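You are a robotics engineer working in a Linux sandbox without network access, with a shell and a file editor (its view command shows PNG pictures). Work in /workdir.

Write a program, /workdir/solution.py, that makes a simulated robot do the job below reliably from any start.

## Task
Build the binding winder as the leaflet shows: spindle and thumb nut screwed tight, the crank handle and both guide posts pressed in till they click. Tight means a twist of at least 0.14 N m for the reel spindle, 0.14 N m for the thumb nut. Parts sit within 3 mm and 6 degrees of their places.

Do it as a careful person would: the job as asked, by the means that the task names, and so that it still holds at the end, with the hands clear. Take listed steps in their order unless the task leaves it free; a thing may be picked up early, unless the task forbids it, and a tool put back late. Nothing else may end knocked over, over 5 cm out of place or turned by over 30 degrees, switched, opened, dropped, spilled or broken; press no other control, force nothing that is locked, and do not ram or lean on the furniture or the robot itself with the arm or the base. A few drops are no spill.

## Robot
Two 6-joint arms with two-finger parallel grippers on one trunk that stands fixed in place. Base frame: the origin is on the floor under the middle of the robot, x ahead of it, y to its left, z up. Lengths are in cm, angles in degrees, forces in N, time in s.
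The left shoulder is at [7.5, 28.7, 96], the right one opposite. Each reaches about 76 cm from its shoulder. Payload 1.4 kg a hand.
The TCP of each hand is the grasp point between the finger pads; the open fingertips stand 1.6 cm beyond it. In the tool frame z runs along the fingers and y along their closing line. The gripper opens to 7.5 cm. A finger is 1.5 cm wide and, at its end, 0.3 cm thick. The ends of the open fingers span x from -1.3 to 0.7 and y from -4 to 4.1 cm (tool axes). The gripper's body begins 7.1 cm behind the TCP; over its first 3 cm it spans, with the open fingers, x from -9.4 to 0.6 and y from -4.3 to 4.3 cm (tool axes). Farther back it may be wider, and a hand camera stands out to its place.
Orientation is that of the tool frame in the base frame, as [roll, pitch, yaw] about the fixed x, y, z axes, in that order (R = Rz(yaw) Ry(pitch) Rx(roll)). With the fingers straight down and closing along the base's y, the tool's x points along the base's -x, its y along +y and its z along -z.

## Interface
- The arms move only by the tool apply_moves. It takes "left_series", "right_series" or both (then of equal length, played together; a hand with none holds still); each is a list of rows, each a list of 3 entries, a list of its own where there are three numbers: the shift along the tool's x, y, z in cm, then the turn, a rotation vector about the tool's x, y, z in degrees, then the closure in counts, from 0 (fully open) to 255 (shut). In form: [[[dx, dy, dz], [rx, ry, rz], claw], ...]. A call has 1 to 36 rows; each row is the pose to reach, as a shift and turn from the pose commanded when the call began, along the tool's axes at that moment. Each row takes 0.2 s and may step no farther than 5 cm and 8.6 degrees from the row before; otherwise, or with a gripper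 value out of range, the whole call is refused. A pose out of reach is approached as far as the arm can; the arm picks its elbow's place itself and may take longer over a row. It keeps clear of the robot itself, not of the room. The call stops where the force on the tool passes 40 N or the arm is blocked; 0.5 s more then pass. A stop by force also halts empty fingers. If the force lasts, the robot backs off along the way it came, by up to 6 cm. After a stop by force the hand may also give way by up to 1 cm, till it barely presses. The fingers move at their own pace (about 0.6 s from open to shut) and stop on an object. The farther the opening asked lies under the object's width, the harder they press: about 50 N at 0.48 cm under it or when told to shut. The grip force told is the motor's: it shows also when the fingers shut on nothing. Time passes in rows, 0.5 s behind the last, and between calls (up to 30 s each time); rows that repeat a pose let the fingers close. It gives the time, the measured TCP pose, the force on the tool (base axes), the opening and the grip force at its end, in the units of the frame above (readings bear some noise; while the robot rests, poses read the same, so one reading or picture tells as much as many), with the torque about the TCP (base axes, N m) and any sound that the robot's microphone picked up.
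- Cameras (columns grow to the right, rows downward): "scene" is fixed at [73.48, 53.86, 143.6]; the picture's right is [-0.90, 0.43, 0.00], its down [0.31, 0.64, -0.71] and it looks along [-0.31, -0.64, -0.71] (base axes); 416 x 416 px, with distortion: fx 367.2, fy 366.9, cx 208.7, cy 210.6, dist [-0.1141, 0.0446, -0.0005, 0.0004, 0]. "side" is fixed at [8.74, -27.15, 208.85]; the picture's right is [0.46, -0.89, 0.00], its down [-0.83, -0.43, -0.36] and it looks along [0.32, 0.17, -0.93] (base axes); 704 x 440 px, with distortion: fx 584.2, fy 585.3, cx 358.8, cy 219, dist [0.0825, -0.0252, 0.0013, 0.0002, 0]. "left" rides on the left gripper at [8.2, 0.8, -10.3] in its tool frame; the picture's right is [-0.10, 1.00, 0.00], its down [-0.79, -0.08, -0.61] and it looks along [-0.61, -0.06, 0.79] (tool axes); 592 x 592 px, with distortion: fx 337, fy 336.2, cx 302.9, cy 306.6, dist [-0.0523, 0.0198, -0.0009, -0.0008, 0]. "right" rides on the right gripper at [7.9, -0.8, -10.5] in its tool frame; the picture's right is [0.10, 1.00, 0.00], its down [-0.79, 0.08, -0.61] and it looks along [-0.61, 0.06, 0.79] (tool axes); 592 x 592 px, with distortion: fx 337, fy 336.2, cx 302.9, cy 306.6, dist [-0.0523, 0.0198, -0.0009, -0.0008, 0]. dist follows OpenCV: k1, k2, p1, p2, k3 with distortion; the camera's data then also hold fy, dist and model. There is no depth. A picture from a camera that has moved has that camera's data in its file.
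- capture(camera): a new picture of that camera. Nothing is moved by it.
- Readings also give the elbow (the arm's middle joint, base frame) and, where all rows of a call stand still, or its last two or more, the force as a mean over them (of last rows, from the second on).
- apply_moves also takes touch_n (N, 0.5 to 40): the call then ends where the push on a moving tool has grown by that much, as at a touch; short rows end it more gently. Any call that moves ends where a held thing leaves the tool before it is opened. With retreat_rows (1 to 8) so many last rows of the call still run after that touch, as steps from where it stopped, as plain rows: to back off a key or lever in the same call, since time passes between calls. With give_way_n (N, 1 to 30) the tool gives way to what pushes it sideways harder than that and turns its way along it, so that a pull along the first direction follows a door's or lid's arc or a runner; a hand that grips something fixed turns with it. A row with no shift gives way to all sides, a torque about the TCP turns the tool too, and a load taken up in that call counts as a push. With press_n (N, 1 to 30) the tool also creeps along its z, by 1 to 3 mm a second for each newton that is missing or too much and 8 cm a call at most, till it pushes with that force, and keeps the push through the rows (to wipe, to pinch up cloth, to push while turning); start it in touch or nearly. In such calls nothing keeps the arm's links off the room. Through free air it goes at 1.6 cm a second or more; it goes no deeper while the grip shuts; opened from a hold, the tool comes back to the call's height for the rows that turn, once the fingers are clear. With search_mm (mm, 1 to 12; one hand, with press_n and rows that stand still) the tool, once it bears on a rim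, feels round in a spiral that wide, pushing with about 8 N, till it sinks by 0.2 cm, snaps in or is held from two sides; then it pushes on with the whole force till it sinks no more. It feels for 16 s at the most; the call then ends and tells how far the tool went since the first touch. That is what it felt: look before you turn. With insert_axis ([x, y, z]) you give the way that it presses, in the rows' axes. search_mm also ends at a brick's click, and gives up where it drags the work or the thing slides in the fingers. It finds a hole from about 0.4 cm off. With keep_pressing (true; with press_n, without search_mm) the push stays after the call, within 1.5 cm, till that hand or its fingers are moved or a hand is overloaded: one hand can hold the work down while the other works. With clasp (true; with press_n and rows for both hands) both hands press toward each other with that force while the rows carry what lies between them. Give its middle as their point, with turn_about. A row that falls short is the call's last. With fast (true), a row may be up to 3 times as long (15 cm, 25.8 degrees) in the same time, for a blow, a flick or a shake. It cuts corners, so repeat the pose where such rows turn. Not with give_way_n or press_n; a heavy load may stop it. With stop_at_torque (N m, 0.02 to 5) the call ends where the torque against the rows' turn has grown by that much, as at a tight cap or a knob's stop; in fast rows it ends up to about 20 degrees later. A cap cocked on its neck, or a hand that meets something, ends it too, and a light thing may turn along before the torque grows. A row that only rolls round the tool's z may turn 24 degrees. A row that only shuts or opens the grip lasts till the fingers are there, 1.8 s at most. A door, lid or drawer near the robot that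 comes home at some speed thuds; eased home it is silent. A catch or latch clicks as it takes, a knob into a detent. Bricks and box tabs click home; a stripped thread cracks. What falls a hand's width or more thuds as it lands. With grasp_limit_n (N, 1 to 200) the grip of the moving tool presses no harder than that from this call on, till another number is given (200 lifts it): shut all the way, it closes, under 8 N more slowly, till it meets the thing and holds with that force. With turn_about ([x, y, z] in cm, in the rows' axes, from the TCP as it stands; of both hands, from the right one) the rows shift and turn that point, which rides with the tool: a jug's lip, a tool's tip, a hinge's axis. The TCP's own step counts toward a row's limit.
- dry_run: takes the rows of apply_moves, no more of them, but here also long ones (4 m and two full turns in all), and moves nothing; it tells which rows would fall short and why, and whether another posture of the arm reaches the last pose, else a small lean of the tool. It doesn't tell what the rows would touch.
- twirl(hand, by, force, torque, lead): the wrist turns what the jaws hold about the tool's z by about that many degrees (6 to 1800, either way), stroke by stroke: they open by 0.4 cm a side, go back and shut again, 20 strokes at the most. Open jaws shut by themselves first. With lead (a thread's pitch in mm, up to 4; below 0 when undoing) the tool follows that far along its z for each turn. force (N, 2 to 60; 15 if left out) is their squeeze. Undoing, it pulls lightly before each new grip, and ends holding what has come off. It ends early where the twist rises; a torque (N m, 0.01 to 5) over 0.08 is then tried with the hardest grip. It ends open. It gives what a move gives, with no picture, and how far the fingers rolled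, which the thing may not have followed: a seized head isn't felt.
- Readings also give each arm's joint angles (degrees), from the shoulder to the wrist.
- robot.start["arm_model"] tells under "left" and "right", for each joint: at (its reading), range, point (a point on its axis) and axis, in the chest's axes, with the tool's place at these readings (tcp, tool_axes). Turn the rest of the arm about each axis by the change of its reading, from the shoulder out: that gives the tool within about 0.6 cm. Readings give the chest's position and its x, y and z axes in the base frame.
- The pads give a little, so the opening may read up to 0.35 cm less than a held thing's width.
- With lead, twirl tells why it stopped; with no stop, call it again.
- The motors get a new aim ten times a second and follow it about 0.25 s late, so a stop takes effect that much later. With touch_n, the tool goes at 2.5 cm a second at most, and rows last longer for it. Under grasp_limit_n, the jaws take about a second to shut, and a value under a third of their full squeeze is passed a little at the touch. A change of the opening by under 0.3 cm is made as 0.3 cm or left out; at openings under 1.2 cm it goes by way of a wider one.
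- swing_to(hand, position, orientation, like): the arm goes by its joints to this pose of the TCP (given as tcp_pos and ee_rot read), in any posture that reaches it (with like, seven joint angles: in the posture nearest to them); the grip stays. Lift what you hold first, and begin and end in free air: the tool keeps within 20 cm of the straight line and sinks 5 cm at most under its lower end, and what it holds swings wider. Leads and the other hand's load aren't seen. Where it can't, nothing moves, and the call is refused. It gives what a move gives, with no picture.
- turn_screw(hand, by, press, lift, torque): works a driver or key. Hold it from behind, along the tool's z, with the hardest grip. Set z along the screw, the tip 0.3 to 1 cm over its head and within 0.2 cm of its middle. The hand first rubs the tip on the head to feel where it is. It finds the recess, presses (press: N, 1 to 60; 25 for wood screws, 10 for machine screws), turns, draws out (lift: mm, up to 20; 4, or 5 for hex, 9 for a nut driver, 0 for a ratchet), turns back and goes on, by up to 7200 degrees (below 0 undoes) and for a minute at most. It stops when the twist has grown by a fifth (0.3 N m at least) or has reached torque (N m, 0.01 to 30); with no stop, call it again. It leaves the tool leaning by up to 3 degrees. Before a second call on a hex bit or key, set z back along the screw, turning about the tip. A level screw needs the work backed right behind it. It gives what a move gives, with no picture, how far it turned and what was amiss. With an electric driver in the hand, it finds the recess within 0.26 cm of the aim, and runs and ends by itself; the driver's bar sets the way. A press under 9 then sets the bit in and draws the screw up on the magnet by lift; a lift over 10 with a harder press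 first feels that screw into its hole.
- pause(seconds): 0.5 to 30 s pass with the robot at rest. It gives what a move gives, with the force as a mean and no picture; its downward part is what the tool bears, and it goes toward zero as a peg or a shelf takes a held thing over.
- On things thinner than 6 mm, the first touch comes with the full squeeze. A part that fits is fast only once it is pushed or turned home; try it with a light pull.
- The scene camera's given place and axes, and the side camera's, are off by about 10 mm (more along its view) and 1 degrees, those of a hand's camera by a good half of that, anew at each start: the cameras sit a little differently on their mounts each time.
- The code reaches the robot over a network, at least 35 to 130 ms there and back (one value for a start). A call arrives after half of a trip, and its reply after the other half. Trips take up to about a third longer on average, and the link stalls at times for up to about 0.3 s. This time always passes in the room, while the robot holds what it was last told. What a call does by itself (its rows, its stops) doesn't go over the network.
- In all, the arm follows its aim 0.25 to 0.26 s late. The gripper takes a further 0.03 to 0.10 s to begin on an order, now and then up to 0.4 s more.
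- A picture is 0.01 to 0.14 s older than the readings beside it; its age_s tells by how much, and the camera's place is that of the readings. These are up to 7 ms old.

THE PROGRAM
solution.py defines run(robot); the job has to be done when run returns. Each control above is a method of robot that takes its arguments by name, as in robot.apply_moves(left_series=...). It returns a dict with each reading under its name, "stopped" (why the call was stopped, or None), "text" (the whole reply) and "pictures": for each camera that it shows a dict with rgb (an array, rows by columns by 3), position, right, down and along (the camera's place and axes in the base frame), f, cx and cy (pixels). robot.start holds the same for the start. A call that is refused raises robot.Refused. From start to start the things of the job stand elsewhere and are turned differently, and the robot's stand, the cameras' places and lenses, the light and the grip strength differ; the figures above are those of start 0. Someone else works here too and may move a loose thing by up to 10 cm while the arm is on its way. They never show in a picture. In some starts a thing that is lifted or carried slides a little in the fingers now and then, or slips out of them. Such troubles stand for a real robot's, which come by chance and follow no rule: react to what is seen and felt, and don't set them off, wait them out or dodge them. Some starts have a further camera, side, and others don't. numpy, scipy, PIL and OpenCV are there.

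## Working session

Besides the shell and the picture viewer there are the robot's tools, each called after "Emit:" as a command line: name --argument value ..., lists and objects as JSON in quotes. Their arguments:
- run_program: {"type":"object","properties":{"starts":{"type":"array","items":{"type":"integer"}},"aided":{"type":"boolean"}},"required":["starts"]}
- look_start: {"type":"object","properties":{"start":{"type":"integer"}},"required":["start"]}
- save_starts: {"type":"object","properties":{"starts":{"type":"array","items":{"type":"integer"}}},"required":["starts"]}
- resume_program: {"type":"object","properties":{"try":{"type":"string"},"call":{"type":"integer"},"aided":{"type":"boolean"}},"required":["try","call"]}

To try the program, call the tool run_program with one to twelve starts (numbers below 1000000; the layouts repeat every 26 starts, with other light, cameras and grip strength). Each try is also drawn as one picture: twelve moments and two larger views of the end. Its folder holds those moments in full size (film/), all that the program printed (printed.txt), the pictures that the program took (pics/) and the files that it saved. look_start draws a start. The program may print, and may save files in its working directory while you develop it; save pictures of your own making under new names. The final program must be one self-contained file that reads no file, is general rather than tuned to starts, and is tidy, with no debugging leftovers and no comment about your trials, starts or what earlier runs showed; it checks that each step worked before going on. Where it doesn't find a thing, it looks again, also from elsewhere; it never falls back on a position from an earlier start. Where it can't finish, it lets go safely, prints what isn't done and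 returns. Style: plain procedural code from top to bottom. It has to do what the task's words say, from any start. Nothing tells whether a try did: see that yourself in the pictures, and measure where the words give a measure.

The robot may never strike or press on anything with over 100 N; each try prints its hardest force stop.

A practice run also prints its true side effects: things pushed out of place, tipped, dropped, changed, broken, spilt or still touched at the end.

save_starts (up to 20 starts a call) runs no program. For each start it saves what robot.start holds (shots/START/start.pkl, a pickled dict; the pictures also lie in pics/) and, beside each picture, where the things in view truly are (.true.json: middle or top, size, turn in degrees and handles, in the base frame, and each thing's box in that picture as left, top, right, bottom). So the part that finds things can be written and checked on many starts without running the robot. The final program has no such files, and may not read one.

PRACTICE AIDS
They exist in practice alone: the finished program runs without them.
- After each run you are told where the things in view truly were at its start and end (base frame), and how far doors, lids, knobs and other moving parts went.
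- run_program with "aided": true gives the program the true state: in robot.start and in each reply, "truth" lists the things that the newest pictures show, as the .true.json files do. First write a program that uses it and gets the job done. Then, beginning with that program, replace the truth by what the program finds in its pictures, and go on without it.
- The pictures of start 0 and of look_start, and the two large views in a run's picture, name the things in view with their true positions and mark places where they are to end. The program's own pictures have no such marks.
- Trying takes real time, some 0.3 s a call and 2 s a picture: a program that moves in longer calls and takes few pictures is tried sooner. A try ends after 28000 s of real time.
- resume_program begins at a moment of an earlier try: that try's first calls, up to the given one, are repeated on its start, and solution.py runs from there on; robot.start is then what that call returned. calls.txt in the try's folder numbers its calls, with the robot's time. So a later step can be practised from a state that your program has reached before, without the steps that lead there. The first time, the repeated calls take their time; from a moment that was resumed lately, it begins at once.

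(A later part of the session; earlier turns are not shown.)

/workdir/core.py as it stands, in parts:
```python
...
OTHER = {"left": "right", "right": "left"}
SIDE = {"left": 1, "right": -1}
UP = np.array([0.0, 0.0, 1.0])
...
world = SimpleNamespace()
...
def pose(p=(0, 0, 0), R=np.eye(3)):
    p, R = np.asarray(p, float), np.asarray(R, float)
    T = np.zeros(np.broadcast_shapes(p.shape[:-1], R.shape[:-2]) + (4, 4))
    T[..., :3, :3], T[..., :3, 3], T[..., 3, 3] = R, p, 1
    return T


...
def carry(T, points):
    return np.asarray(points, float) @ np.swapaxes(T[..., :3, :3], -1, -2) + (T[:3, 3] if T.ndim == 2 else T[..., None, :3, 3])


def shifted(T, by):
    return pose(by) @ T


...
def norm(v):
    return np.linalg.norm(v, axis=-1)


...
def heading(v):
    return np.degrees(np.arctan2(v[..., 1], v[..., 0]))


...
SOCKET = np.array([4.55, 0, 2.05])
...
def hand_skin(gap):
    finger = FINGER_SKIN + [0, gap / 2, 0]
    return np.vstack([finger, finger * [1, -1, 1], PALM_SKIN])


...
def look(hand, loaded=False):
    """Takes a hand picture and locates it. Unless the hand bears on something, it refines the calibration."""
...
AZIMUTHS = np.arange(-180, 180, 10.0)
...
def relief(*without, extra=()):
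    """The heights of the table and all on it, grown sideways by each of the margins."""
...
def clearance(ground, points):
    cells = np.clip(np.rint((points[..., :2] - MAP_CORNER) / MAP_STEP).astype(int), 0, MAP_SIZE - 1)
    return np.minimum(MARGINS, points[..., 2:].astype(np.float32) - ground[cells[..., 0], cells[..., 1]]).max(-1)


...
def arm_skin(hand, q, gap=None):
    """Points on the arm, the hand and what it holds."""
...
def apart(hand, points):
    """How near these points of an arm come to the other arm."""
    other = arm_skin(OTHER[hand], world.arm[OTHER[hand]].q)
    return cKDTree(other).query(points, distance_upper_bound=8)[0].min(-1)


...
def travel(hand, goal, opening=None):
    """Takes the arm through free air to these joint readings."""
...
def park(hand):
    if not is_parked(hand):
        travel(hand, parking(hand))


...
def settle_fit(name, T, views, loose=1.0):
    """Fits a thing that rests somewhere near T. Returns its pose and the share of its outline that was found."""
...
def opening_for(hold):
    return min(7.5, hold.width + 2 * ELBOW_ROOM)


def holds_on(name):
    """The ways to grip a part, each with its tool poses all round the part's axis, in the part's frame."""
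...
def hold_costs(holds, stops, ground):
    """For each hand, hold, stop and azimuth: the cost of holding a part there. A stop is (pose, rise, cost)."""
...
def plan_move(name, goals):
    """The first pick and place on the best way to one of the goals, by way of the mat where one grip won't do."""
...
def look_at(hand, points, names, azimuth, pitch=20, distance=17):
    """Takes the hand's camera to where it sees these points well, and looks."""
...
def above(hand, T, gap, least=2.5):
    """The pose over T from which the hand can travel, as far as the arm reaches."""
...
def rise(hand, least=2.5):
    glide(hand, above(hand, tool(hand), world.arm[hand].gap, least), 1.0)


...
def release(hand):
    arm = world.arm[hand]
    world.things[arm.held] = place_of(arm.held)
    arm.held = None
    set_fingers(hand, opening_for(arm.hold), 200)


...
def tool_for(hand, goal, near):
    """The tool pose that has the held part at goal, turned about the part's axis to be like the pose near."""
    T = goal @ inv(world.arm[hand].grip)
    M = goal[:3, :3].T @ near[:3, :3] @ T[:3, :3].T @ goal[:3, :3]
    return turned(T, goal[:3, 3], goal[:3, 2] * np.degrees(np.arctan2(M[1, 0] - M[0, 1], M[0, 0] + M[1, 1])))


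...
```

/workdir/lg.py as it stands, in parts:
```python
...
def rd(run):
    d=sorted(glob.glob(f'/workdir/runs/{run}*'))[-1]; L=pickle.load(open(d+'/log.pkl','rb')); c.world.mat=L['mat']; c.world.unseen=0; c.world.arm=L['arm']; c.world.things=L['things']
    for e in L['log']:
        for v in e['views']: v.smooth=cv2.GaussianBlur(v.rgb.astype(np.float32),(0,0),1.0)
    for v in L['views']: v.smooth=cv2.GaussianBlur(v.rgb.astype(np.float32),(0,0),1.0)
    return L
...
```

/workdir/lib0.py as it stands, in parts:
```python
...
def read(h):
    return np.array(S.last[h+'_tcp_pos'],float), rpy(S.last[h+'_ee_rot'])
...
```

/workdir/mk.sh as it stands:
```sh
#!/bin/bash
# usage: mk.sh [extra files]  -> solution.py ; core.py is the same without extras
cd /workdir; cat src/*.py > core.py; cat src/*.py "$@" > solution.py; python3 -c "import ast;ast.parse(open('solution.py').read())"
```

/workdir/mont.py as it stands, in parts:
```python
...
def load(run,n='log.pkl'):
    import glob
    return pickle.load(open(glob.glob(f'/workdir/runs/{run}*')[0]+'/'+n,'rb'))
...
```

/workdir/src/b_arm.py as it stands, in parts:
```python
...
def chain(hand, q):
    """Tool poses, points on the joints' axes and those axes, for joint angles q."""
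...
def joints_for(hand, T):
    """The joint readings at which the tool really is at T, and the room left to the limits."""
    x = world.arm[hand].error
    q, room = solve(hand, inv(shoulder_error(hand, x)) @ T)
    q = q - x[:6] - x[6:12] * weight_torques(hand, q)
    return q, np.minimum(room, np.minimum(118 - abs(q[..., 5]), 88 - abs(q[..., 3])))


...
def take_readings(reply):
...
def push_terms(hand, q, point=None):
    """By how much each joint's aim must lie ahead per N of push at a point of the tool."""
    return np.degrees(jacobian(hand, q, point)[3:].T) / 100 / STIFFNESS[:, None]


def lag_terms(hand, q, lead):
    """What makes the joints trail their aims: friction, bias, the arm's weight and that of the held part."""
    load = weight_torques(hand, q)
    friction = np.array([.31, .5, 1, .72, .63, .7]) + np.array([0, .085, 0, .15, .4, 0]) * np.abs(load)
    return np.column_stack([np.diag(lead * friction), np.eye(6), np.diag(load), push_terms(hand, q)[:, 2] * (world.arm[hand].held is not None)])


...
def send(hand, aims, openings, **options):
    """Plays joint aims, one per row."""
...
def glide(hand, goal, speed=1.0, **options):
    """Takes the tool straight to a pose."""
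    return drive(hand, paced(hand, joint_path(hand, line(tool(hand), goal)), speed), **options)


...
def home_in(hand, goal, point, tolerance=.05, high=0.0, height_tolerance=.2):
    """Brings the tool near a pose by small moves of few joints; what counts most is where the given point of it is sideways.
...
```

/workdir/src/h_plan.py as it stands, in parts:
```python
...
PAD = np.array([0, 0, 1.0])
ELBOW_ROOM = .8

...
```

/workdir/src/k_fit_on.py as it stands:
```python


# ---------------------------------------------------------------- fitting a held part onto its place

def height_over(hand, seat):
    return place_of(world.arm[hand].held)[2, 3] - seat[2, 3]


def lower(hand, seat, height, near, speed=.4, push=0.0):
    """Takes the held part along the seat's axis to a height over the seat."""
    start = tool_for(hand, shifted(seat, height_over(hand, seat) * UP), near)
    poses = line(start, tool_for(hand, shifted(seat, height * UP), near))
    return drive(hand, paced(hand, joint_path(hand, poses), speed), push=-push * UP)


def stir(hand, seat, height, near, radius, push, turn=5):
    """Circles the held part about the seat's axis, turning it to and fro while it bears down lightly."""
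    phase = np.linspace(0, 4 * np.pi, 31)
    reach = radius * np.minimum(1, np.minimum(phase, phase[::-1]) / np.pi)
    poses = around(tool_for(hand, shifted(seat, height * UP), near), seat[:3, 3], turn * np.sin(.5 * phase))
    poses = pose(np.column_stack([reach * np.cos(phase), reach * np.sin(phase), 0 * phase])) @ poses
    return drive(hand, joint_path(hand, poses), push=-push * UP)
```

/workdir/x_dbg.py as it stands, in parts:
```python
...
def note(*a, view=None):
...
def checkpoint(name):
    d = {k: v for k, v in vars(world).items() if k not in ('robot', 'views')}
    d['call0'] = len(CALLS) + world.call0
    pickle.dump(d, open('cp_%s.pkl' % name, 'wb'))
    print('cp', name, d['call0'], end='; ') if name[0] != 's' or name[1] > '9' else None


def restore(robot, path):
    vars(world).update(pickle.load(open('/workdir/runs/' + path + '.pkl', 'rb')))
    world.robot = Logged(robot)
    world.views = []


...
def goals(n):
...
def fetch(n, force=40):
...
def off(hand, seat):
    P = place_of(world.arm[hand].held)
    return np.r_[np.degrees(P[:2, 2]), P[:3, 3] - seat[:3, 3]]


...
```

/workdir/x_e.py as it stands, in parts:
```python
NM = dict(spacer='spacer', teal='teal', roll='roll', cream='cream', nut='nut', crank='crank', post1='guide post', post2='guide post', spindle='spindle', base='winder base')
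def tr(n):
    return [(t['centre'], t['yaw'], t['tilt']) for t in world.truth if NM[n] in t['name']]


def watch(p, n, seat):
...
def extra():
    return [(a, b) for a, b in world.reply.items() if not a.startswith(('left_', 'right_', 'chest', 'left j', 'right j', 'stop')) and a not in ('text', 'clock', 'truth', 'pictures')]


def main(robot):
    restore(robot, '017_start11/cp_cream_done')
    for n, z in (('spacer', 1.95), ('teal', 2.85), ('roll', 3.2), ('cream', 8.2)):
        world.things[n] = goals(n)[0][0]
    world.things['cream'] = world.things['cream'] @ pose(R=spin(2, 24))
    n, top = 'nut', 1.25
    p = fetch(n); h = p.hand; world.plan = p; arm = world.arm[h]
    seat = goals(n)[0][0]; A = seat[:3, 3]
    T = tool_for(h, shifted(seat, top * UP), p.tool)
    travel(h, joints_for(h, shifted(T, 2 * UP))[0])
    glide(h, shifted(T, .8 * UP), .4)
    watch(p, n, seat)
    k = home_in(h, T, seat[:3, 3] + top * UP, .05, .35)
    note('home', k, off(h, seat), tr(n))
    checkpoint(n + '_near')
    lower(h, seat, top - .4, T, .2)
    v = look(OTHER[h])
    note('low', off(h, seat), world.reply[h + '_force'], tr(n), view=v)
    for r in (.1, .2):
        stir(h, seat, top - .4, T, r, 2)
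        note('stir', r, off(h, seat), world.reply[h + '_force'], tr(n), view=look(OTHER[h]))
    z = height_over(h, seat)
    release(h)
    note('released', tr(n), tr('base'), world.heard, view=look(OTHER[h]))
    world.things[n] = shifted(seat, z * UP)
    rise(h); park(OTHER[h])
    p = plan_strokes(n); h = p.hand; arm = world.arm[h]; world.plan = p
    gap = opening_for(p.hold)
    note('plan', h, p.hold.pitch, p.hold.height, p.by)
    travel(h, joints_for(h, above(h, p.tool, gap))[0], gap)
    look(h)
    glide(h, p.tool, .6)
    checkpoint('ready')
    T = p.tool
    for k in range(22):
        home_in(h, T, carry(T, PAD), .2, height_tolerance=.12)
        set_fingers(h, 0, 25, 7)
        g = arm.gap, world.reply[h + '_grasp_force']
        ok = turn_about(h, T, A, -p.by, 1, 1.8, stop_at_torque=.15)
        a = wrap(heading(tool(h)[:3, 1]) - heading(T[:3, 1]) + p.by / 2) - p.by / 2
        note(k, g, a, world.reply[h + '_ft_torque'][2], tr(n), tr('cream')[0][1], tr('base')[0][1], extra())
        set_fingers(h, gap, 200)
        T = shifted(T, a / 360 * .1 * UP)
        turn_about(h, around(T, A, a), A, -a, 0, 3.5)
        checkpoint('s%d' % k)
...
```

Emit:
resume_program --try "017_start11" --call 287 --aided true

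```text
start 11: the program ran to its end; ended at 1337 s after 110 calls; force stops 0; side effects: none; picture: runs/018_start11/film.png
truly, at the start (base frame, cm): spacer ring middle [33.3, -4.8, 74.7], turned 90.0 degrees; teal reel flange middle [53.5, 13.0, 75.1], turned -170.0 degrees; pink binding roll middle [42.3, 21.5, 77.2], turned -93.0 degrees; cream reel flange middle [51.2, -38.5, 75.5], turned -90.0 degrees; reel spindle middle [37.0, 0.2, 75.5], turned -165.0 degrees; thumb nut middle [40.6, -17.6, 75.0], turned 80.0 degrees; crank handle middle [44.1, -25.6, 75.1], turned -161.0 degrees; guide post middle [38.2, -27.3, 80.3], turned -90.0 degrees; guide post middle [38.2, -31.5, 80.3], turned -90.0 degrees; post block middle [38.2, -31.5, 75.2], turned -90.0 degrees; blue class mat middle [48.2, -8.0, 74.1], turned -90.0 degrees; winder base middle [51.7, -8.0, 76.3], turned -90.0 degrees
truly, at the end (base frame, cm): spacer ring middle [51.4, -12.4, 79.5], turned 118.0 degrees; teal reel flange middle [51.5, -12.4, 80.7], turned 157.0 degrees; pink binding roll middle [51.5, -12.4, 83.2], turned -123.0 degrees; cream reel flange middle [51.5, -12.4, 86.5], turned -67.0 degrees; reel spindle middle [51.5, -12.4, 83.1], turned -42.0 degrees; thumb nut middle [51.5, -12.4, 88.6], turned 93.0 degrees; crank handle middle [44.1, -25.6, 75.1], turned -161.0 degrees; guide post middle [38.2, -27.3, 80.3], turned -90.0 degrees; guide post middle [38.2, -31.5, 80.3], turned -90.0 degrees; winder base middle [51.5, -7.9, 76.3], turned -91.0 degrees; blue class mat middle [48.2, -8.0, 74.1], turned -90.0 degrees; post block middle [38.2, -31.5, 75.2], turned -90.0 degrees; leaflet middle [79.4, -4.3, 87.3], turned -89.0 degrees
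287 plan nut right 30.00 1.10 True 0.12
289 pick nut 0.76 [ 0.   -0.02 -0.    0.03 -0.01  0.01]
290 over [ 0.14  0.16  0.06 -0.    0.02  0.22]
291 at 1 [ 0.05  0.42  0.14 -0.06 -0.    0.  ]
292 shut 2.91 34.60 [ 0.02  0.47  0.15 -0.08 -0.01 -0.06]
294 held 0.75 [-0.    1.29  0.   -0.01  0.01 -0.02] 2.91
299 sight 0.75 [ 0.13 -1.41 -0.08 -0.09  0.01  0.11] [0.79 0.67 0.93 0.05 0.02 0.07]
301 home 2 [-1.18 -0.05  0.14  0.08  1.55] [([51.5, -12.4, 90.1], 79.0, 1)]
cp nut_near 301; 303 low [-0.4  -0.03  0.08  0.08  1.04] [-2.0, -1.5, 1.4] [([51.4, -12.4, 89.7], 79.0, 0)]
305 stir 0.10 [-0.35  0.08  0.14 -0.02  0.84] [4.7, 2.2, 2.3] [([51.5, -12.4, 89.4], 79.0, 0)]
307 stir 0.20 [-0.43  0.12  0.15 -0.02  0.85] [5.0, 2.1, 2.1] [([51.5, -12.4, 89.4], 79.0, 0)]
309 released [([51.5, -12.5, 89.4], 79.0, 0)] [([51.5, -8.0, 76.3], -91.0, 0)] 
311 plan right 27.50 1.09 140.00
cp ready 314; 317 0 (2.85, 22.3) -139.83 0.06 [([51.5, -12.5, 89.3], -63.0, 0)] -67.00 -91.00 []
322 1 (2.91, 23.0) -140.19 0.13 [([51.5, -12.4, 89.3], 157.0, 0)] -67.00 -91.00 []
327 2 (2.88, 22.3) -140.26 0.09 [([51.5, -12.4, 89.2], 18.0, 0)] -67.00 -91.00 []
332 3 (2.85, 21.9) -140.03 0.10 [([51.5, -12.4, 89.2], -123.0, 0)] -67.00 -91.00 []
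337 4 (2.91, 23.0) -140.10 0.06 [([51.5, -12.4, 89.1], 96.0, 0)] -67.00 -91.00 []
342 5 (2.88, 22.3) -140.15 0.06 [([51.5, -12.4, 89.1], -42.0, 0)] -67.00 -91.00 []
347 6 (2.85, 22.8) -140.15 0.11 [([51.5, -12.4, 89.0], 177.0, 0)] -67.00 -91.00 []
352 7 (2.91, 23.4) -140.18 0.07 [([51.5, -12.4, 89.0], 36.0, 0)] -67.00 -91.00 []
357 8 (2.88, 22.0) -140.52 0.09 [([51.5, -12.4, 88.9], -103.0, 0)] -67.00 -91.00 []
362 9 (2.85, 21.8) -140.17 0.09 [([51.5, -12.4, 88.9], 116.0, 0)] -67.00 -91.00 []
367 10 (2.91, 22.6) -140.20 0.12 [([51.5, -12.4, 88.8], -24.0, 0)] -67.00 -91.00 []
372 11 (2.88, 22.2) -139.98 0.13 [([51.5, -12.4, 88.8], -163.0, 0)] -67.00 -91.00 []
377 12 (2.85, 21.7) -140.15 0.08 [([51.5, -12.4, 88.7], 56.0, 0)] -67.00 -91.00 []
382 13 (2.91, 22.6) -140.16 0.07 [([51.5, -12.4, 88.7], -85.0, 0)] -67.00 -91.00 []
387 14 (2.91, 22.0) -140.27 0.07 [([51.5, -12.4, 88.6], 136.0, 0)] -67.00 -91.00 []
stopped in row 13 (right hand): the torque grew by the amount asked; t
391 15 (2.85, 23.0) -39.98 -0.02 [([51.5, -12.4, 88.6], 96.0, 0)] -67.00 -91.00 []
stopped in row 6 (right hand): the torque grew by the amount asked; th
395 16 (2.91, 23.2) -9.23 -0.20 [([51.5, -12.4, 88.6], 93.0, 0)] -67.00 -91.00 []
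```

```bash
cd /workdir && cat >> src/k_fit_on.py <<'E'


def bear_down(hand, point, forces, **options):
    """Pushes straight down at a point of the tool, with one force per row, without moving it."""
    arm = world.arm[hand]
    q, arm.lead = arm.q, np.zeros(6)
    return send(hand, q + lag_terms(hand, q, arm.lead) @ arm.lag - np.outer(forces, push_terms(hand, q, point)[:, 2]), arm.opening, **options)
E
python3 - <<'E'
s=open('x_e.py').read()
s=s[:s.index('def main')]+'''def main(robot):
    restore(robot, '018_start11/cp_s16')
    world.things['nut'] = goals('nut')[0][0]
    rise('right')
    vs = look_at('right', carry(world.things['cream'], SOCKET), ['cream'], 30, 10, 16)
    world.things['cream'] = settle_fit('cream', world.things['cream'], vs)[0]
    note('cream', heading(world.things['cream'][:3, 0]), view=vs)
    for n, top in (('crank', .75), ('post1', 1.2), ('post2', 1.2)):
        p = fetch(n, 200); h = p.hand; world.plan = p; arm = world.arm[h]
        seat = goals(n)[0][0]; A = seat[:3, 3]
        T = tool_for(h, shifted(seat, top * UP), p.tool)
        travel(h, joints_for(h, shifted(T, 2 * UP))[0])
        glide(h, shifted(T, .8 * UP), .4)
        watch(p, n, seat)
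        k = home_in(h, T, seat[:3, 3] + top * UP, .05, .35)
        note('home', k, off(h, seat), tr(n), view=look(OTHER[h]))
        checkpoint(n + '_near')
        lower(h, seat, top - .3, T, .2)
        note('low', off(h, seat), world.reply[h + '_force'], tr(n), view=look(OTHER[h]))
        for r in (.1, .2):
            stir(h, seat, top - .3, T, r, 1.5)
            note('stir', r, off(h, seat), world.reply[h + '_force'], tr(n), extra())
        checkpoint(n + '_in')
        last = 2
        for f in (5, 8, 11, 14, 17, 20, 24):
            ok = bear_down(h, A, np.linspace(last, f, 5)); last = f
            note(f, off(h, seat), world.reply[h + '_force'], tr(n), extra())
            if not ok or extra():
                break
        if ok:
            bear_down(h, A, np.linspace(last, 0, 5))
        release(h)
        note('released', tr(n), tr('base'), tr('cream'), world.heard, view=look(OTHER[h]))
        world.things[n] = seat
        rise(h); park(OTHER[h]); park(h)
        checkpoint(n + '_done')
'''
s=s.replace("if NM[n] in t['name']]","if NM[n] in t['name']][:1 + n.startswith('post')]")
open('x_e.py','w').write(s)
E
./mk.sh x_dbg.py x_e.py; grep -c . runs/018_start11/calls.txt; python3 -c "
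import pickle;print(pickle.load(open('/workdir/runs/018_start11/cp_s16.pkl','rb'))['call0'])"
```

```text
397
397
```

Emit:
resume_program --try "018_start11" --call 397 --aided true

```text
start 11: the program crashed; ended at 1343 s after 3 calls; force stops 0; side effects: none; picture: runs/019_start11/film.png
truly, at the start (base frame, cm): spacer ring middle [33.3, -4.8, 74.7], turned 90.0 degrees; teal reel flange middle [53.5, 13.0, 75.1], turned -170.0 degrees; pink binding roll middle [42.3, 21.5, 77.2], turned -93.0 degrees; cream reel flange middle [51.2, -38.5, 75.5], turned -90.0 degrees; reel spindle middle [37.0, 0.2, 75.5], turned -165.0 degrees; thumb nut middle [40.6, -17.6, 75.0], turned 80.0 degrees; crank handle middle [44.1, -25.6, 75.1], turned -161.0 degrees; guide post middle [38.2, -27.3, 80.3], turned -90.0 degrees; guide post middle [38.2, -31.5, 80.3], turned -90.0 degrees; post block middle [38.2, -31.5, 75.2], turned -90.0 degrees; blue class mat middle [48.2, -8.0, 74.1], turned -90.0 degrees; winder base middle [51.7, -8.0, 76.3], turned -90.0 degrees
truly, at the end (base frame, cm): teal reel flange middle [51.5, -12.4, 80.7], turned 157.0 degrees; pink binding roll middle [51.5, -12.4, 83.2], turned -123.0 degrees; cream reel flange middle [51.5, -12.4, 86.5], turned -67.0 degrees; reel spindle middle [51.5, -12.4, 83.1], turned -42.0 degrees; thumb nut middle [51.5, -12.4, 88.6], turned 93.0 degrees; crank handle middle [44.1, -25.6, 75.1], turned -161.0 degrees; guide post middle [38.2, -27.3, 80.3], turned -90.0 degrees; guide post middle [38.2, -31.5, 80.3], turned -90.0 degrees; winder base middle [51.5, -7.9, 76.3], turned -91.0 degrees; blue class mat middle [48.2, -8.0, 74.1], turned -90.0 degrees; post block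 middle [38.2, -31.5, 75.2], turned -90.0 degrees; leaflet middle [79.4, -4.3, 87.3], turned -89.0 degrees
400 cream -66.44
Traceback (most recent call last):
  File "solution.py", line 1515, in run
    main(robot)
    ~~~~^^^^^^^
  File "solution.py", line 1549, in main
    p = fetch(n, 200); h = p.hand; world.plan = p; arm = world.arm[h]
  File "solution.py", line 1475, in fetch
    p = plan_move(n, goals(n))
  File "solution.py", line 1232, in plan_move
    raise Trouble("no grip reaches both the " + name + " and its place")
<run_path>.Trouble: no grip reaches both the crank and its place
```

```bash
cd /workdir && cat > t6.py <<'E'
from lg import *
import x_goals
L=rd('019'); W=c.world
H=c.holds_on('crank'); g=c.relief('crank')
print([h.pitch for h in H][::3])
st=c.hold_costs(H,[(W.things['crank'],3,0)],g)[:,:,0]
en=c.hold_costs(H,[(W.things['cream']@c.pose(c.SOCKET-[0,0,.75]),3,0)],g)[:,:,0]
for h in (0,1):
    print('start',[(int(H[i].pitch),round(float(st[h,i].min()),1)) for i in range(len(H)) if np.isfinite(st[h,i].min())])
    print('end',[(int(H[i].pitch),round(float(en[h,i].min()),1)) for i in range(len(H)) if np.isfinite(en[h,i].min())])
print(W.things['crank'].round(2))
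E
sed -i '/x_goals/d' t6.py; python3 t6.py
```

```text
[np.float64(-150.0), np.float64(-135.0), np.float64(-120.0), np.float64(-105.0), np.float64(-90.0), np.float64(-75.0), np.float64(-60.0), np.float64(-45.0), np.float64(-30.0), np.float64(-15.0), np.float64(0.0), np.float64(15.0), np.float64(30.0), np.float64(45.0), np.float64(60.0), np.float64(75.0), np.float64(90.0), np.float64(105.0), np.float64(120.0), np.float64(135.0), np.float64(150.0)]
start []
end [(50, 1.0), (55, 0.4), (60, 0.5), (65, 0.8), (70, 1.9), (80, 4.6), (85, 3.5), (90, 4.0), (95, 4.2), (100, 6.5)]
start []
end [(-70, 3.4), (-65, 2.5), (-60, 2.1), (-55, 1.8), (-50, 1.6), (-45, 1.5), (-40, 1.3), (-35, 1.2), (-30, 1.2), (-25, 1.1), (-20, 1.1), (-15, 1.2), (-10, 1.4), (-5, 2.1), (0, 3.5), (15, 0.5), (20, 0.1), (25, 0.0), (30, 0.1), (35, 0.1), (40, 0.1), (45, 0.1), (50, 0.2), (55, 0.2), (60, 0.2), (65, 0.3), (70, 0.3), (75, 0.4), (80, 0.4), (85, 0.8), (90, 1.8)]
[[  0.01  -0.99   0.16  43.67]
 [  0.09   0.16   0.98 -27.85]
 [ -1.     0.     0.09  74.97]
 [  0.     0.     0.     1.  ]]
```

```bash
cd /workdir && cat >> t6.py <<'E'
T=W.things['crank']; out=[]
for h in H:
    P=T@h.poses; q,room=c.joints_for('right',P); pts=c.hand_skin(c.opening_for(h))
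    comfort = np.clip(.25 + .15 * (c.norm(pts[:, [0, 2]] - [0, 1.5]) - .6), .25, 1.5)
    e=c.clearance(g,c.carry(P,pts))/comfort
    for a in range(36):
        if room[a]>0 and abs(P[a,2,1])<.6: out.append((round(float(e[a].min()),2),int(h.pitch),int(c.AZIMUTHS[a]),pts[e[a].argmin()].round(1),c.carry(P[a],pts[e[a].argmin()]).round(1),round(float(room[a]))))
for o in sorted(out,key=lambda o:-o[0])[:8]: print(o)
print({k:v[:3,3].round(1) for k,v in W.things.items()})
E
python3 t6.py | tail -9
```

```text
(0.17, 120, 0, array([ 0.8,  4.4, -8.8]), array([ 38.7, -31. ,  82.7]), 35)
(0.0, -90, -180, array([-3. , -4.7, -6.2]), array([ 38.9, -28.3,  82.1]), 20)
(0.0, 100, 0, array([ 0.8,  4.7, -6.2]), array([ 39. , -27.4,  81.9]), 43)
(0.0, 105, 0, array([ 0.8,  4.7, -6.2]), array([ 38.9, -28. ,  81.7]), 41)
(0.0, 110, 0, array([-0.3,  4.7, -6.2]), array([ 39. , -27.6,  81.8]), 39)
(0.0, 115, 0, array([-0.3,  4.7, -6.2]), array([ 38.9, -28.1,  81.5]), 37)
(0.0, 135, 0, array([-4. ,  4.7, -6.2]), array([ 39. , -27.7,  82.9]), 25)
(0.0, 140, 0, array([-5.1,  4.7, -6.2]), array([ 39. , -27.7,  83.5]), 20)
{'base': array([51.4, -8.4, 74.4]), 'block': array([ 38. , -32. ,  74.3]), 'post1': array([ 38. , -27.8,  74.9]), 'post2': array([ 38. , -32. ,  74.9]), 'teal': array([ 51.3, -12.9,  80. ]), 'cream': array([ 51.3, -12.9,  85.3]), 'roll': array([ 51.3, -12.9,  80.3]), 'spacer': array([ 51.3, -12.9,  79.1]), 'nut': array([ 51.3, -12.9,  87.8]), 'spindle': array([ 51.3, -12.9,  77.1]), 'crank': array([ 43.7, -27.8,  75. ])}
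```

```bash
cd /workdir && sed -i 's/^ELBOW_ROOM = .8/ELBOW_ROOM = .5/' src/h_plan.py && ./mk.sh x_dbg.py x_e.py && python3 t6.py | sed -n '2p;4p'
```

```text
start []
start []
```

Emit:
resume_program --try "018_start11" --call 397 --aided true

```text
start 11: the program crashed; ended at 1343 s after 3 calls; force stops 0; side effects: none; picture: runs/020_start11/film.png
truly, at the start (base frame, cm): spacer ring middle [33.3, -4.8, 74.7], turned 90.0 degrees; teal reel flange middle [53.5, 13.0, 75.1], turned -170.0 degrees; pink binding roll middle [42.3, 21.5, 77.2], turned -93.0 degrees; cream reel flange middle [51.2, -38.5, 75.5], turned -90.0 degrees; reel spindle middle [37.0, 0.2, 75.5], turned -165.0 degrees; thumb nut middle [40.6, -17.6, 75.0], turned 80.0 degrees; crank handle middle [44.1, -25.6, 75.1], turned -161.0 degrees; guide post middle [38.2, -27.3, 80.3], turned -90.0 degrees; guide post middle [38.2, -31.5, 80.3], turned -90.0 degrees; post block middle [38.2, -31.5, 75.2], turned -90.0 degrees; blue class mat middle [48.2, -8.0, 74.1], turned -90.0 degrees; winder base middle [51.7, -8.0, 76.3], turned -90.0 degrees
truly, at the end (base frame, cm): teal reel flange middle [51.5, -12.4, 80.7], turned 157.0 degrees; pink binding roll middle [51.5, -12.4, 83.2], turned -123.0 degrees; cream reel flange middle [51.5, -12.4, 86.5], turned -67.0 degrees; reel spindle middle [51.5, -12.4, 83.1], turned -42.0 degrees; thumb nut middle [51.5, -12.4, 88.6], turned 93.0 degrees; crank handle middle [44.1, -25.6, 75.1], turned -161.0 degrees; guide post middle [38.2, -27.3, 80.3], turned -90.0 degrees; guide post middle [38.2, -31.5, 80.3], turned -90.0 degrees; winder base middle [51.5, -7.9, 76.3], turned -91.0 degrees; blue class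 mat middle [48.2, -8.0, 74.1], turned -90.0 degrees; post block middle [38.2, -31.5, 75.2], turned -90.0 degrees; leaflet middle [79.4, -4.3, 87.3], turned -89.0 degrees
400 cream -66.44
Traceback (most recent call last):
  File "solution.py", line 1515, in run
    main(robot)
    ~~~~^^^^^^^
  File "solution.py", line 1549, in main
    p = fetch(n, 200); h = p.hand; world.plan = p; arm = world.arm[h]
  File "solution.py", line 1475, in fetch
    p = plan_move(n, goals(n))
  File "solution.py", line 1232, in plan_move
    raise Trouble("no grip reaches both the " + name + " and its place")
<run_path>.Trouble: no grip reaches both the crank and its place
```

```bash
cd /workdir && sed -i 's/^ELBOW_ROOM = .5/ELBOW_ROOM = .8/' src/h_plan.py && sed -i "s/for n, top in (('crank', .75), ('post1', 1.2), ('post2', 1.2)):/for n, top in (('post1', 1.2), ('post2', 1.2), ('crank', .75)):/" x_e.py && ./mk.sh x_dbg.py x_e.py && stat -c '%n %w %y' runs/018_start11 runs/018_start11/solution.py runs/018_start11/cp_nut_near.pkl runs/018_start11/cp_s0.pkl runs/018_start11/cp_s16.pkl
```

```text
runs/018_start11 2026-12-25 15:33:00.677033632 +0000 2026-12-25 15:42:54.565055338 +0000
runs/018_start11/solution.py 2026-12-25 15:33:00.681033632 +0000 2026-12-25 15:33:00.684937565 +0000
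runs/018_start11/cp_nut_near.pkl 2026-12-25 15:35:43.538124298 +0000 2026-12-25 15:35:43.543021888 +0000
runs/018_start11/cp_s0.pkl 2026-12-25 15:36:40.957041683 +0000 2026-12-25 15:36:40.962715555 +0000
runs/018_start11/cp_s16.pkl 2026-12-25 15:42:27.757794485 +0000 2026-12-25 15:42:27.762494744 +0000
```

Emit:
resume_program --try "018_start11" --call 397 --aided true

```text
start 11: the program crashed; ended at 1588 s after 120 calls; force stops 0; side effects: none; picture: runs/021_start11/film.png
truly, at the start (base frame, cm): spacer ring middle [33.3, -4.8, 74.7], turned 90.0 degrees; teal reel flange middle [53.5, 13.0, 75.1], turned -170.0 degrees; pink binding roll middle [42.3, 21.5, 77.2], turned -93.0 degrees; cream reel flange middle [51.2, -38.5, 75.5], turned -90.0 degrees; reel spindle middle [37.0, 0.2, 75.5], turned -165.0 degrees; thumb nut middle [40.6, -17.6, 75.0], turned 80.0 degrees; crank handle middle [44.1, -25.6, 75.1], turned -161.0 degrees; guide post middle [38.2, -27.3, 80.3], turned -90.0 degrees; guide post middle [38.2, -31.5, 80.3], turned -90.0 degrees; post block middle [38.2, -31.5, 75.2], turned -90.0 degrees; blue class mat middle [48.2, -8.0, 74.1], turned -90.0 degrees; winder base middle [51.7, -8.0, 76.3], turned -90.0 degrees
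truly, at the end (base frame, cm): teal reel flange middle [51.5, -12.4, 80.7], turned 157.0 degrees; pink binding roll middle [51.5, -12.4, 83.2], turned -123.0 degrees; cream reel flange middle [51.5, -12.4, 86.5], turned -67.0 degrees; reel spindle middle [51.4, -12.4, 83.1], turned -42.0 degrees; thumb nut middle [51.4, -12.4, 88.6], turned 93.0 degrees; crank handle middle [41.3, -18.3, 75.1], turned 37.0 degrees; guide post middle [54.1, -2.0, 81.4], turned -60.0 degrees; guide post middle [49.2, 2.1, 81.4], turned -54.0 degrees; post block middle [39.0, -31.5, 75.2], turned -93.0 degrees; blue class mat middle [48.2, -8.0, 74.1], turned -90.0 degrees; winder base middle [51.5, -7.9, 76.3], turned -91.0 degrees; leaflet middle [79.4, -4.3, 87.3], turned -89.0 degrees
[-0.85  1.44 -0.12 -0.06  1.3 ] [([54.1, -2.0, 81.4], -60.0, 0), ([49.0, 2.2, 82.5], -54.0, 2)]
cp post2_near 480; 482 low [-0.52  0.4  -0.1   0.02  0.17] [0.8, 1.8, 2.9] [([54.1, -2.0, 81.4], -60.0, 0), ([49.1, 2.2, 81.5], -54.0, 1)]
483 stir 0.10 [-0.09  0.29 -0.11 -0.02  0.21] [0.4, 1.4, 1.4] [([54.1, -2.0, 81.4], -60.0, 0), ([49.2, 2.2, 81.5], -54.0, 1)] []
484 stir 0.20 [-0.    0.33 -0.12 -0.04  0.22] [5.3, 3.9, 2.4] [([54.1, -2.0, 81.4], -60.0, 0), ([49.2, 2.2, 81.5], -54.0, 1)] []
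cp post2_in 484; 485 5 [-0.11  0.36 -0.18 -0.1   0.03] [4.2, 3.0, 8.1] [([54.1, -2.0, 81.4], -60.0, 0), ([49.2, 2.2, 81.5], -54.0, 1)] []
486 8 [-0.36  0.24 -0.24 -0.07 -0.06] [4.4, 1.9, 9.6] [([54.1, -2.0, 81.4], -60.0, 0), ([49.1, 2.2, 81.5], -54.0, 1)] []
487 11 [-0.59  0.13 -0.29 -0.05 -0.15] [2.9, 1.2, 12.5] [([54.1, -2.0, 81.4], -60.0, 0), ([49.1, 2.2, 81.4], -54.0, 1)] []
488 14 [-0.6   0.14 -0.41 -0.15 -0.32] [3.4, 0.4, 14.7] [([54.1, -2.0, 81.4], -60.0, 0), ([49.1, 2.1, 81.4], -54.0, 1)] [('heard', 'snap')]
491 released [([54.1, -2.0, 81.4], -60.0, 0), ([49.2, 2.1, 81.4], -54.0, 0)] [([51.5, -7.9, 76.3], -91.0, 0)] [([51.5, -12.4, 86.5], -67.0, 0)] 
cp post2_done 494; 494 plan crank right -90.00 2.40 False 10.44
496 pick crank 0.75 [ 0.02 -0.   -0.03  0.   -0.04 -0.  ]
497 over [-0.4   1.37  0.07 -0.17 -0.28 -0.13]
506 at 9 [-0.06  1.25  2.13  0.12 -0.2  -0.04]
507 shut 1.71 58.70 [-0.06  1.21  1.98  0.13 -0.21 -0.05]
509 held 0.57 [ 0.    0.52  0.13 -0.04 -0.03  0.05] 1.71
517 relay 0.31 [-0.34 -0.18  5.69  0.04 -0.1  -0.01]
517 plan crank right 85.00 2.40 True 3.28
Traceback (most recent call last):
  File "solution.py", line 1515, in run
    main(robot)
    ~~~~^^^^^^^
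  File "solution.py", line 1549, in main
    p = fetch(n, 200); h = p.hand; world.plan = p; arm = world.arm[h]
  File "solution.py", line 1477, in fetch
    pick(n, p, force)
    ~~~~^^^^^^^^^^^^^
  File "solution.py", line 1281, in pick
    travel(hand, joints_for(hand, above(hand, world.things[name] @ plan.pick, opening))[0], opening)
    ~~~~~~^^^^^^^^^^^^^^^^^^^^^^^^^^^^^^^^^^^^^^^^^^^^^^^^^^^^^^^^^^^^^^^^^^^^^^^^^^^^^^^^^^^^^^^^^^
  File "solution.py", line 920, in travel
    raise Trouble("no free way for the " + hand + " arm")
<run_path>.Trouble: no free way for the right arm
```

```bash
cd /workdir && sed 's/\[(\[54.1, -2.0, 81.4\], -60.0, 0)/[/' runs/021_start11/printed.txt | head -52 | cut -c1-150; python3 lg.py 021 pick,held,sight,low,relay 5 7 300
```

```text
400 cream -66.45
400 plan post1 right 35.00 9.30 True 0.19
402 pick post1 0.85 [-0.03  0.03 -0.   -0.   -0.01  0.  ]
403 over [ 0.17 -0.34  0.44  0.48 -0.45  0.44]
411 at 8 [ 0.6   0.93  0.97  0.15 -0.22  0.03]
412 shut 1.27 58.70 [ 0.33  1.05  1.07  0.1  -0.17  0.04]
414 held 0.83 [-0.37  0.24  0.25  0.04  0.09 -0.03] 1.27
420 sight 0.77 [ 0.12 -0.5  -0.08 -0.01 -0.05 -0.02] [0.59 0.47 0.84 0.04 0.02 0.05]
433 home -1 [-1.77 -0.01 -0.2  -0.08  1.19] [([53.8, -2.0, 82.6], -62.0, 2), ([38.5, -31.5, 80.3], -93.0, 0)]
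cp post1_near 433; 435 low [-0.79  0.1  -0.17  0.14  1.03] [0.7, -0.1, 3.4] [([54.0, -1.9, 82.4], -62.0, 1), ([38.5, -31.5, 80.3], -93.0, 0)]
436 stir 0.10 [-0.24  0.5  -0.11 -0.03  0.24] [6.8, 5.4, 0.1] [([54.1, -1.9, 81.6], -61.0, 1), ([38.5, -31.5, 80.3], -93.0, 0)] []
437 stir 0.20 [-0.42  0.56 -0.11 -0.05  0.17] [3.5, 2.1, -0.5] [([54.1, -1.9, 81.5], -61.0, 1), ([38.5, -31.5, 80.3], -93.0, 0)] []
cp post1_in 437; 438 5 [-0.41  0.76 -0.18 -0.13 -0.03] [2.6, 2.0, 4.9] [([54.0, -1.9, 81.5], -61.0, 1), ([38.5, -31.5, 80.3], -93.0, 0)] []
439 8 [-0.49  0.75 -0.26 -0.09 -0.16] [3.3, 1.5, 8.5] [([54.0, -1.9, 81.5], -61.0, 1), ([38.5, -31.5, 80.3], -93.0, 0)] []
440 11 [-0.52  0.79 -0.38 -0.11 -0.27] [3.1, 1.3, 11.2] [([54.0, -1.9, 81.4], -60.0, 1), ([38.5, -31.5, 80.3], -93.0, 0)] []
441 14 [-0.49  0.9  -0.51 -0.22 -0.5 ] [2.2, 0.4, 12.8] [([54.0, -1.9, 81.4], -60.0, 1), ([38.5, -31.5, 80.3], -93.0, 0)] [('heard', 'snap')]
444 released [, ([38.5, -31.5, 80.3], -93.0, 0)] [([51.5, -7.9, 76.3], -91.0, 0)] [([51.5, -12.4, 86.5], -67.0, 0)] 
cp post1_done 448; 448 plan post2 right 30.00 9.30 True 0.14
450 pick post2 0.73 [-0.01  0.02 -0.    0.05 -0.02  0.  ]
451 over [-0.28 -0.13  1.03  0.42 -0.21  0.42]
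459 at 8 [ 0.27  1.52  0.94  0.1  -0.21  0.14]
460 shut 1.27 58.90 [ 0.29  1.52  1.05  0.1  -0.18  0.14]
462 held 0.89 [-0.41 -0.9   0.22 -0.26  0.09  0.03] 1.27
467 sight 0.78 [ 0.07  0.03 -0.04 -0.04 -0.03  0.05] [0.5  0.46 0.89 0.04 0.02 0.05]
480 home -1 [-0.85  1.44 -0.12 -0.06  1.3 ] [, ([49.0, 2.2, 82.5], -54.0, 2)]
cp post2_near 480; 482 low [-0.52  0.4  -0.1   0.02  0.17] [0.8, 1.8, 2.9] [, ([49.1, 2.2, 81.5], -54.0, 1)]
483 stir 0.10 [-0.09  0.29 -0.11 -0.02  0.21] [0.4, 1.4, 1.4] [, ([49.2, 2.2, 81.5], -54.0, 1)] []
484 stir 0.20 [-0.    0.33 -0.12 -0.04  0.22] [5.3, 3.9, 2.4] [, ([49.2, 2.2, 81.5], -54.0, 1)] []
cp post2_in 484; 485 5 [-0.11  0.36 -0.18 -0.1   0.03] [4.2, 3.0, 8.1] [, ([49.2, 2.2, 81.5], -54.0, 1)] []
486 8 [-0.36  0.24 -0.24 -0.07 -0.06] [4.4, 1.9, 9.6] [, ([49.1, 2.2, 81.5], -54.0, 1)] []
487 11 [-0.59  0.13 -0.29 -0.05 -0.15] [2.9, 1.2, 12.5] [, ([49.1, 2.2, 81.4], -54.0, 1)] []
488 14 [-0.6   0.14 -0.41 -0.15 -0.32] [3.4, 0.4, 14.7] [, ([49.1, 2.1, 81.4], -54.0, 1)] [('heard', 'snap')]
491 released [, ([49.2, 2.1, 81.4], -54.0, 0)] [([51.5, -7.9, 76.3], -91.0, 0)] [([51.5, -12.4, 86.5], -67.0, 0)] 
cp post2_done 494; 494 plan crank right -90.00 2.40 False 10.44
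496 pick crank 0.75 [ 0.02 -0.   -0.03  0.   -0.04 -0.  ]
497 over [-0.4   1.37  0.07 -0.17 -0.28 -0.13]
506 at 9 [-0.06  1.25  2.13  0.12 -0.2  -0.04]
507 shut 1.71 58.70 [-0.06  1.21  1.98  0.13 -0.21 -0.05]
509 held 0.57 [ 0.    0.52  0.13 -0.04 -0.03  0.05] 1.71
517 relay 0.31 [-0.34 -0.18  5.69  0.04 -0.1  -0.01]
517 plan crank right 85.00 2.40 True 3.28
Traceback (most recent call last):
  File "solution.py", line 1515, in run
    main(robot)
    ~~~~^^^^^^^
  File "solution.py", line 1549, in main
    p = fetch(n, 200); h = p.hand; world.plan = p; arm = world.arm[h]
  File "solution.py", line 1477, in fetch
```

View /workdir/v/a.png

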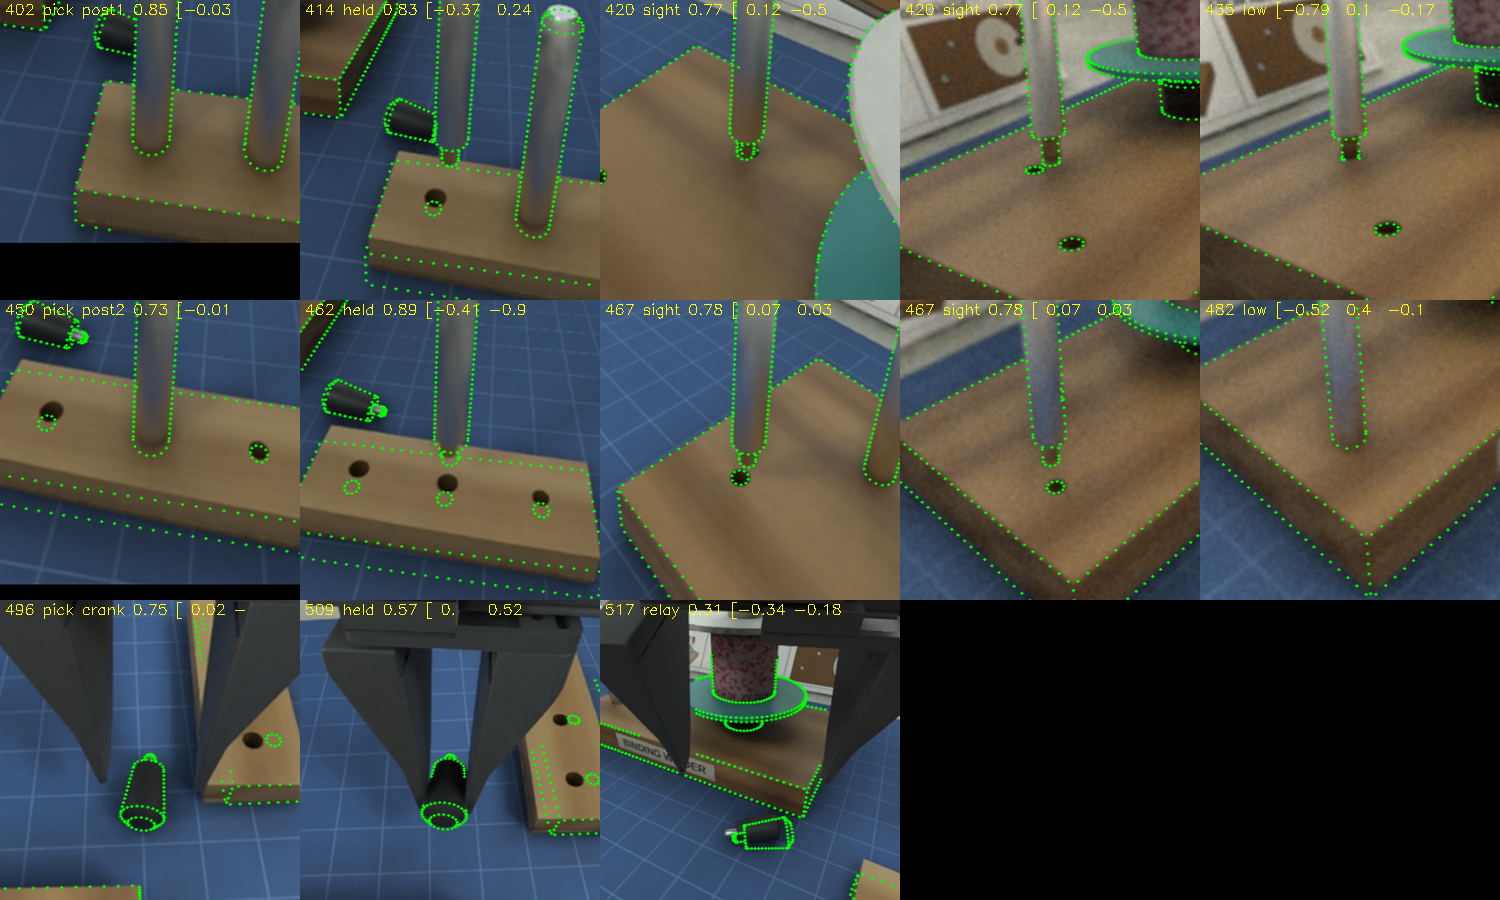

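```bash
cd /workdir && python3 - <<'E'
s=open('x_e.py').read()
s=s[:s.index('def main')]+'''def swing(h, q):
    arm = world.arm[h]
    T = chain(h, q)[0]
    like = np.insert(q * [-SIDE[h], 1, 1, 1, SIDE[h], -SIDE[h]] + [0, 0, 0, 0, 90, 0], 2, 0)
    t0 = world.reply['clock']
    r = world.robot.swing_to(hand=h, position=T[:3, 3].tolist(), orientation=Rotation.from_matrix(T[:3, :3]).as_euler('xyz', degrees=True).tolist(), like=like.tolist())
    take_readings(r); arm.aim = q.copy()
    note('swing', r['clock'] - t0, r['stopped'], arm.aim - arm.q, extra())


def main(robot):
    good = pickle.load(open('/workdir/runs/017_start11/cp_cream_done.pkl', 'rb'))['arm']['right'].lag
    restore(robot, '018_start11/cp_s16')
    h = 'right'; arm = world.arm[h]
    world.things['nut'] = goals('nut')[0][0]
    rise(h, 6)
    r = world.robot.dry_run(right_series=[[[0, 0, -1], [0, 0, 0], 100]]); print(r['text'][:500])
    Q = [np.array(q, float) for q in ([20, 15, 90, 50, 20, 30], [0, 5, 80, 40, -10, -20], [-30, 10, 90, 60, 10, 20], [-40, 0, 80, 50, 0, 0])]
    def test():
        for q in Q:
            arm.lag = good.copy()
            travel(h, q)
            note('res', arm.aim - arm.q - lag_terms(h, arm.q, arm.lead) @ good)
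    test()
    swing(h, arm.aim)
    test()
    swing(h, arm.aim + [10, 2, -5, 5, 10, 20])
    test()
'''
open('x_e.py','w').write(s)
E
./mk.sh x_dbg.py x_e.py
```

```text
(no output)
```

Emit:
resume_program --try "018_start11" --call 397 --aided true

```text
start 11: the program ran to its end; ended at 1401 s after 16 calls; force stops 0; side effects: none; picture: runs/022_start11/film.png
truly, at the start (base frame, cm): spacer ring middle [33.3, -4.8, 74.7], turned 90.0 degrees; teal reel flange middle [53.5, 13.0, 75.1], turned -170.0 degrees; pink binding roll middle [42.3, 21.5, 77.2], turned -93.0 degrees; cream reel flange middle [51.2, -38.5, 75.5], turned -90.0 degrees; reel spindle middle [37.0, 0.2, 75.5], turned -165.0 degrees; thumb nut middle [40.6, -17.6, 75.0], turned 80.0 degrees; crank handle middle [44.1, -25.6, 75.1], turned -161.0 degrees; guide post middle [38.2, -27.3, 80.3], turned -90.0 degrees; guide post middle [38.2, -31.5, 80.3], turned -90.0 degrees; post block middle [38.2, -31.5, 75.2], turned -90.0 degrees; blue class mat middle [48.2, -8.0, 74.1], turned -90.0 degrees; winder base middle [51.7, -8.0, 76.3], turned -90.0 degrees
truly, at the end (base frame, cm): teal reel flange middle [51.5, -12.4, 80.7], turned 157.0 degrees; cream reel flange middle [51.5, -12.4, 86.5], turned -67.0 degrees; crank handle middle [44.1, -25.6, 75.1], turned -161.0 degrees; guide post middle [38.2, -27.3, 80.3], turned -90.0 degrees; guide post middle [38.2, -31.5, 80.3], turned -90.0 degrees
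right hand would fall short: row 1 (row 1: joint 4 at its end (1 is at the shoulder); short by 0.8 cm and 0.0 degrees; no clear posture reaches the last pose from here; it does with the tool turned by [1.0, -13.0, -7.0] degrees about the base axes)
400 res [ 0.51 -0.31  1.14 -1.37 -1.    1.91]
401 res [ 0.44 -1.22  1.71 -0.3  -1.89  1.1 ]
402 res [-0.37 -2.49  3.36 -0.97 -0.31  1.02]
403 res [-0.56 -2.71  3.08 -0.48 -0.9   0.61]
404 swing 0.80 None [-0.21 -0.76  0.98 -0.92 -0.84 -0.07] []
405 res [-0.08  0.03  0.3   0.18  0.3  -0.49]
406 res [ 0.07  0.1   0.1  -0.2  -0.3  -0.1 ]
407 res [-0.14 -0.01  0.35 -0.13  0.21 -0.67]
408 res [ 0.06 -0.15  0.51 -0.46 -0.01 -0.1 ]
409 swing 0.90 None [ 0.21  0.63 -0.67  1.64  1.82  3.64] []
410 res [ 0.   -0.09  0.52 -0.17  0.21 -0.68]
411 res [ 0.18  0.03  0.01 -0.12 -0.32 -0.08]
412 res [-0.15 -0.11  0.22 -0.16  0.1  -0.3 ]
413 res [-0.07 -0.08  0.   -0.42  0.13 -0.3 ]
```

```bash
cd /workdir && cat > t7.py <<'E'
from lg import *
import time
L=rd('021'); W=c.world
h='right'; a=W.arm[h]
t=time.time(); p=c.plan_move('crank',[(W.things['cream']@c.pose(c.SOCKET-[0,0,.75]),3,0)]); print(time.time()-t)
G=c.above(h,W.things['crank']@p.pick,c.opening_for(p.hold)); q=c.joints_for(h,G)[0]; g=c.relief()
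print(a.q,q,a.gap,G[:3,3],W.things['crank'][:3,3],W.arm['left'].q)
for gap in (7.5,3.3): print(c.clearance(g,c.arm_skin(h,np.array([a.q,q]),gap)).min(-1))
st=pickle.load(open('shots/0/start.pkl','rb'))
print([(j['range']) for j in st['arm_model']['right']['joints']] if 'joints' in st['arm_model']['right'] else st['arm_model']['right'])
t=time.time(); c.relief(); print('relief',time.time()-t)
t=time.time(); P=c.arm_skin(h,np.tile(q,(100,1))); print(P.shape,time.time()-t); c.clearance(g,P); print(time.time()-t); c.apart(h,P); print(time.time()-t)
E
python3 t7.py
```

```text
0.12193822860717773
[ 18.32  22.56 116.48  21.57   1.23  -3.58] [  8.16  27.4  114.61  28.46   3.98  60.19] 7.47 [ 40.6  -20.6   80.06] [ 39.85 -18.2   75.37] [ 41.9   -7.74 100.09  71.73   0.1    0.  ]
[1.8 1.5]
[1.79 1.51]
{'at': [-43.72, 4.55, 0.0, 103.07, 72.97, 90.59, -43.26], 'range': [[-148.0, 173.0], [-88.0, 118.0], [0.0, 0.0], [2.0, 175.0], [-88.0, 88.0], [2.0, 178.0], [-118.0, 118.0]], 'point': [[6.0, -30.0, -4.09], [7.45, -31.38, 0.0], [7.45, -31.38, 0.0], [8.96, -32.83, 26.32], [27.15, -50.22, 24.62], [29.95, -52.9, 17.18], [27.04, -50.17, 13.69]], 'axis': [[0.0, 0.0, 1.0], [0.6911, 0.7228, 0.0], [0.0, 0.0, 0.0], [0.6911, 0.7228, 0.0], [0.6911, 0.7228, 0.0], [-0.7227, 0.6911, 0.0103], [-0.0145, -0.0003, -0.9999]], 'slides': [False, False, False, False, False, False, False], 'tcp': [22.45, -50.14, 0.65], 'tool_axes': [[-0.9999, 0.008, 0.0145], [0.008, 1.0, -0.0004], [-0.0145, -0.0003, -0.9999]]}
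relief 0.027365684509277344
(100, 433, 3) 0.0016431808471679688
0.006046295166015625
0.01546621322631836
```

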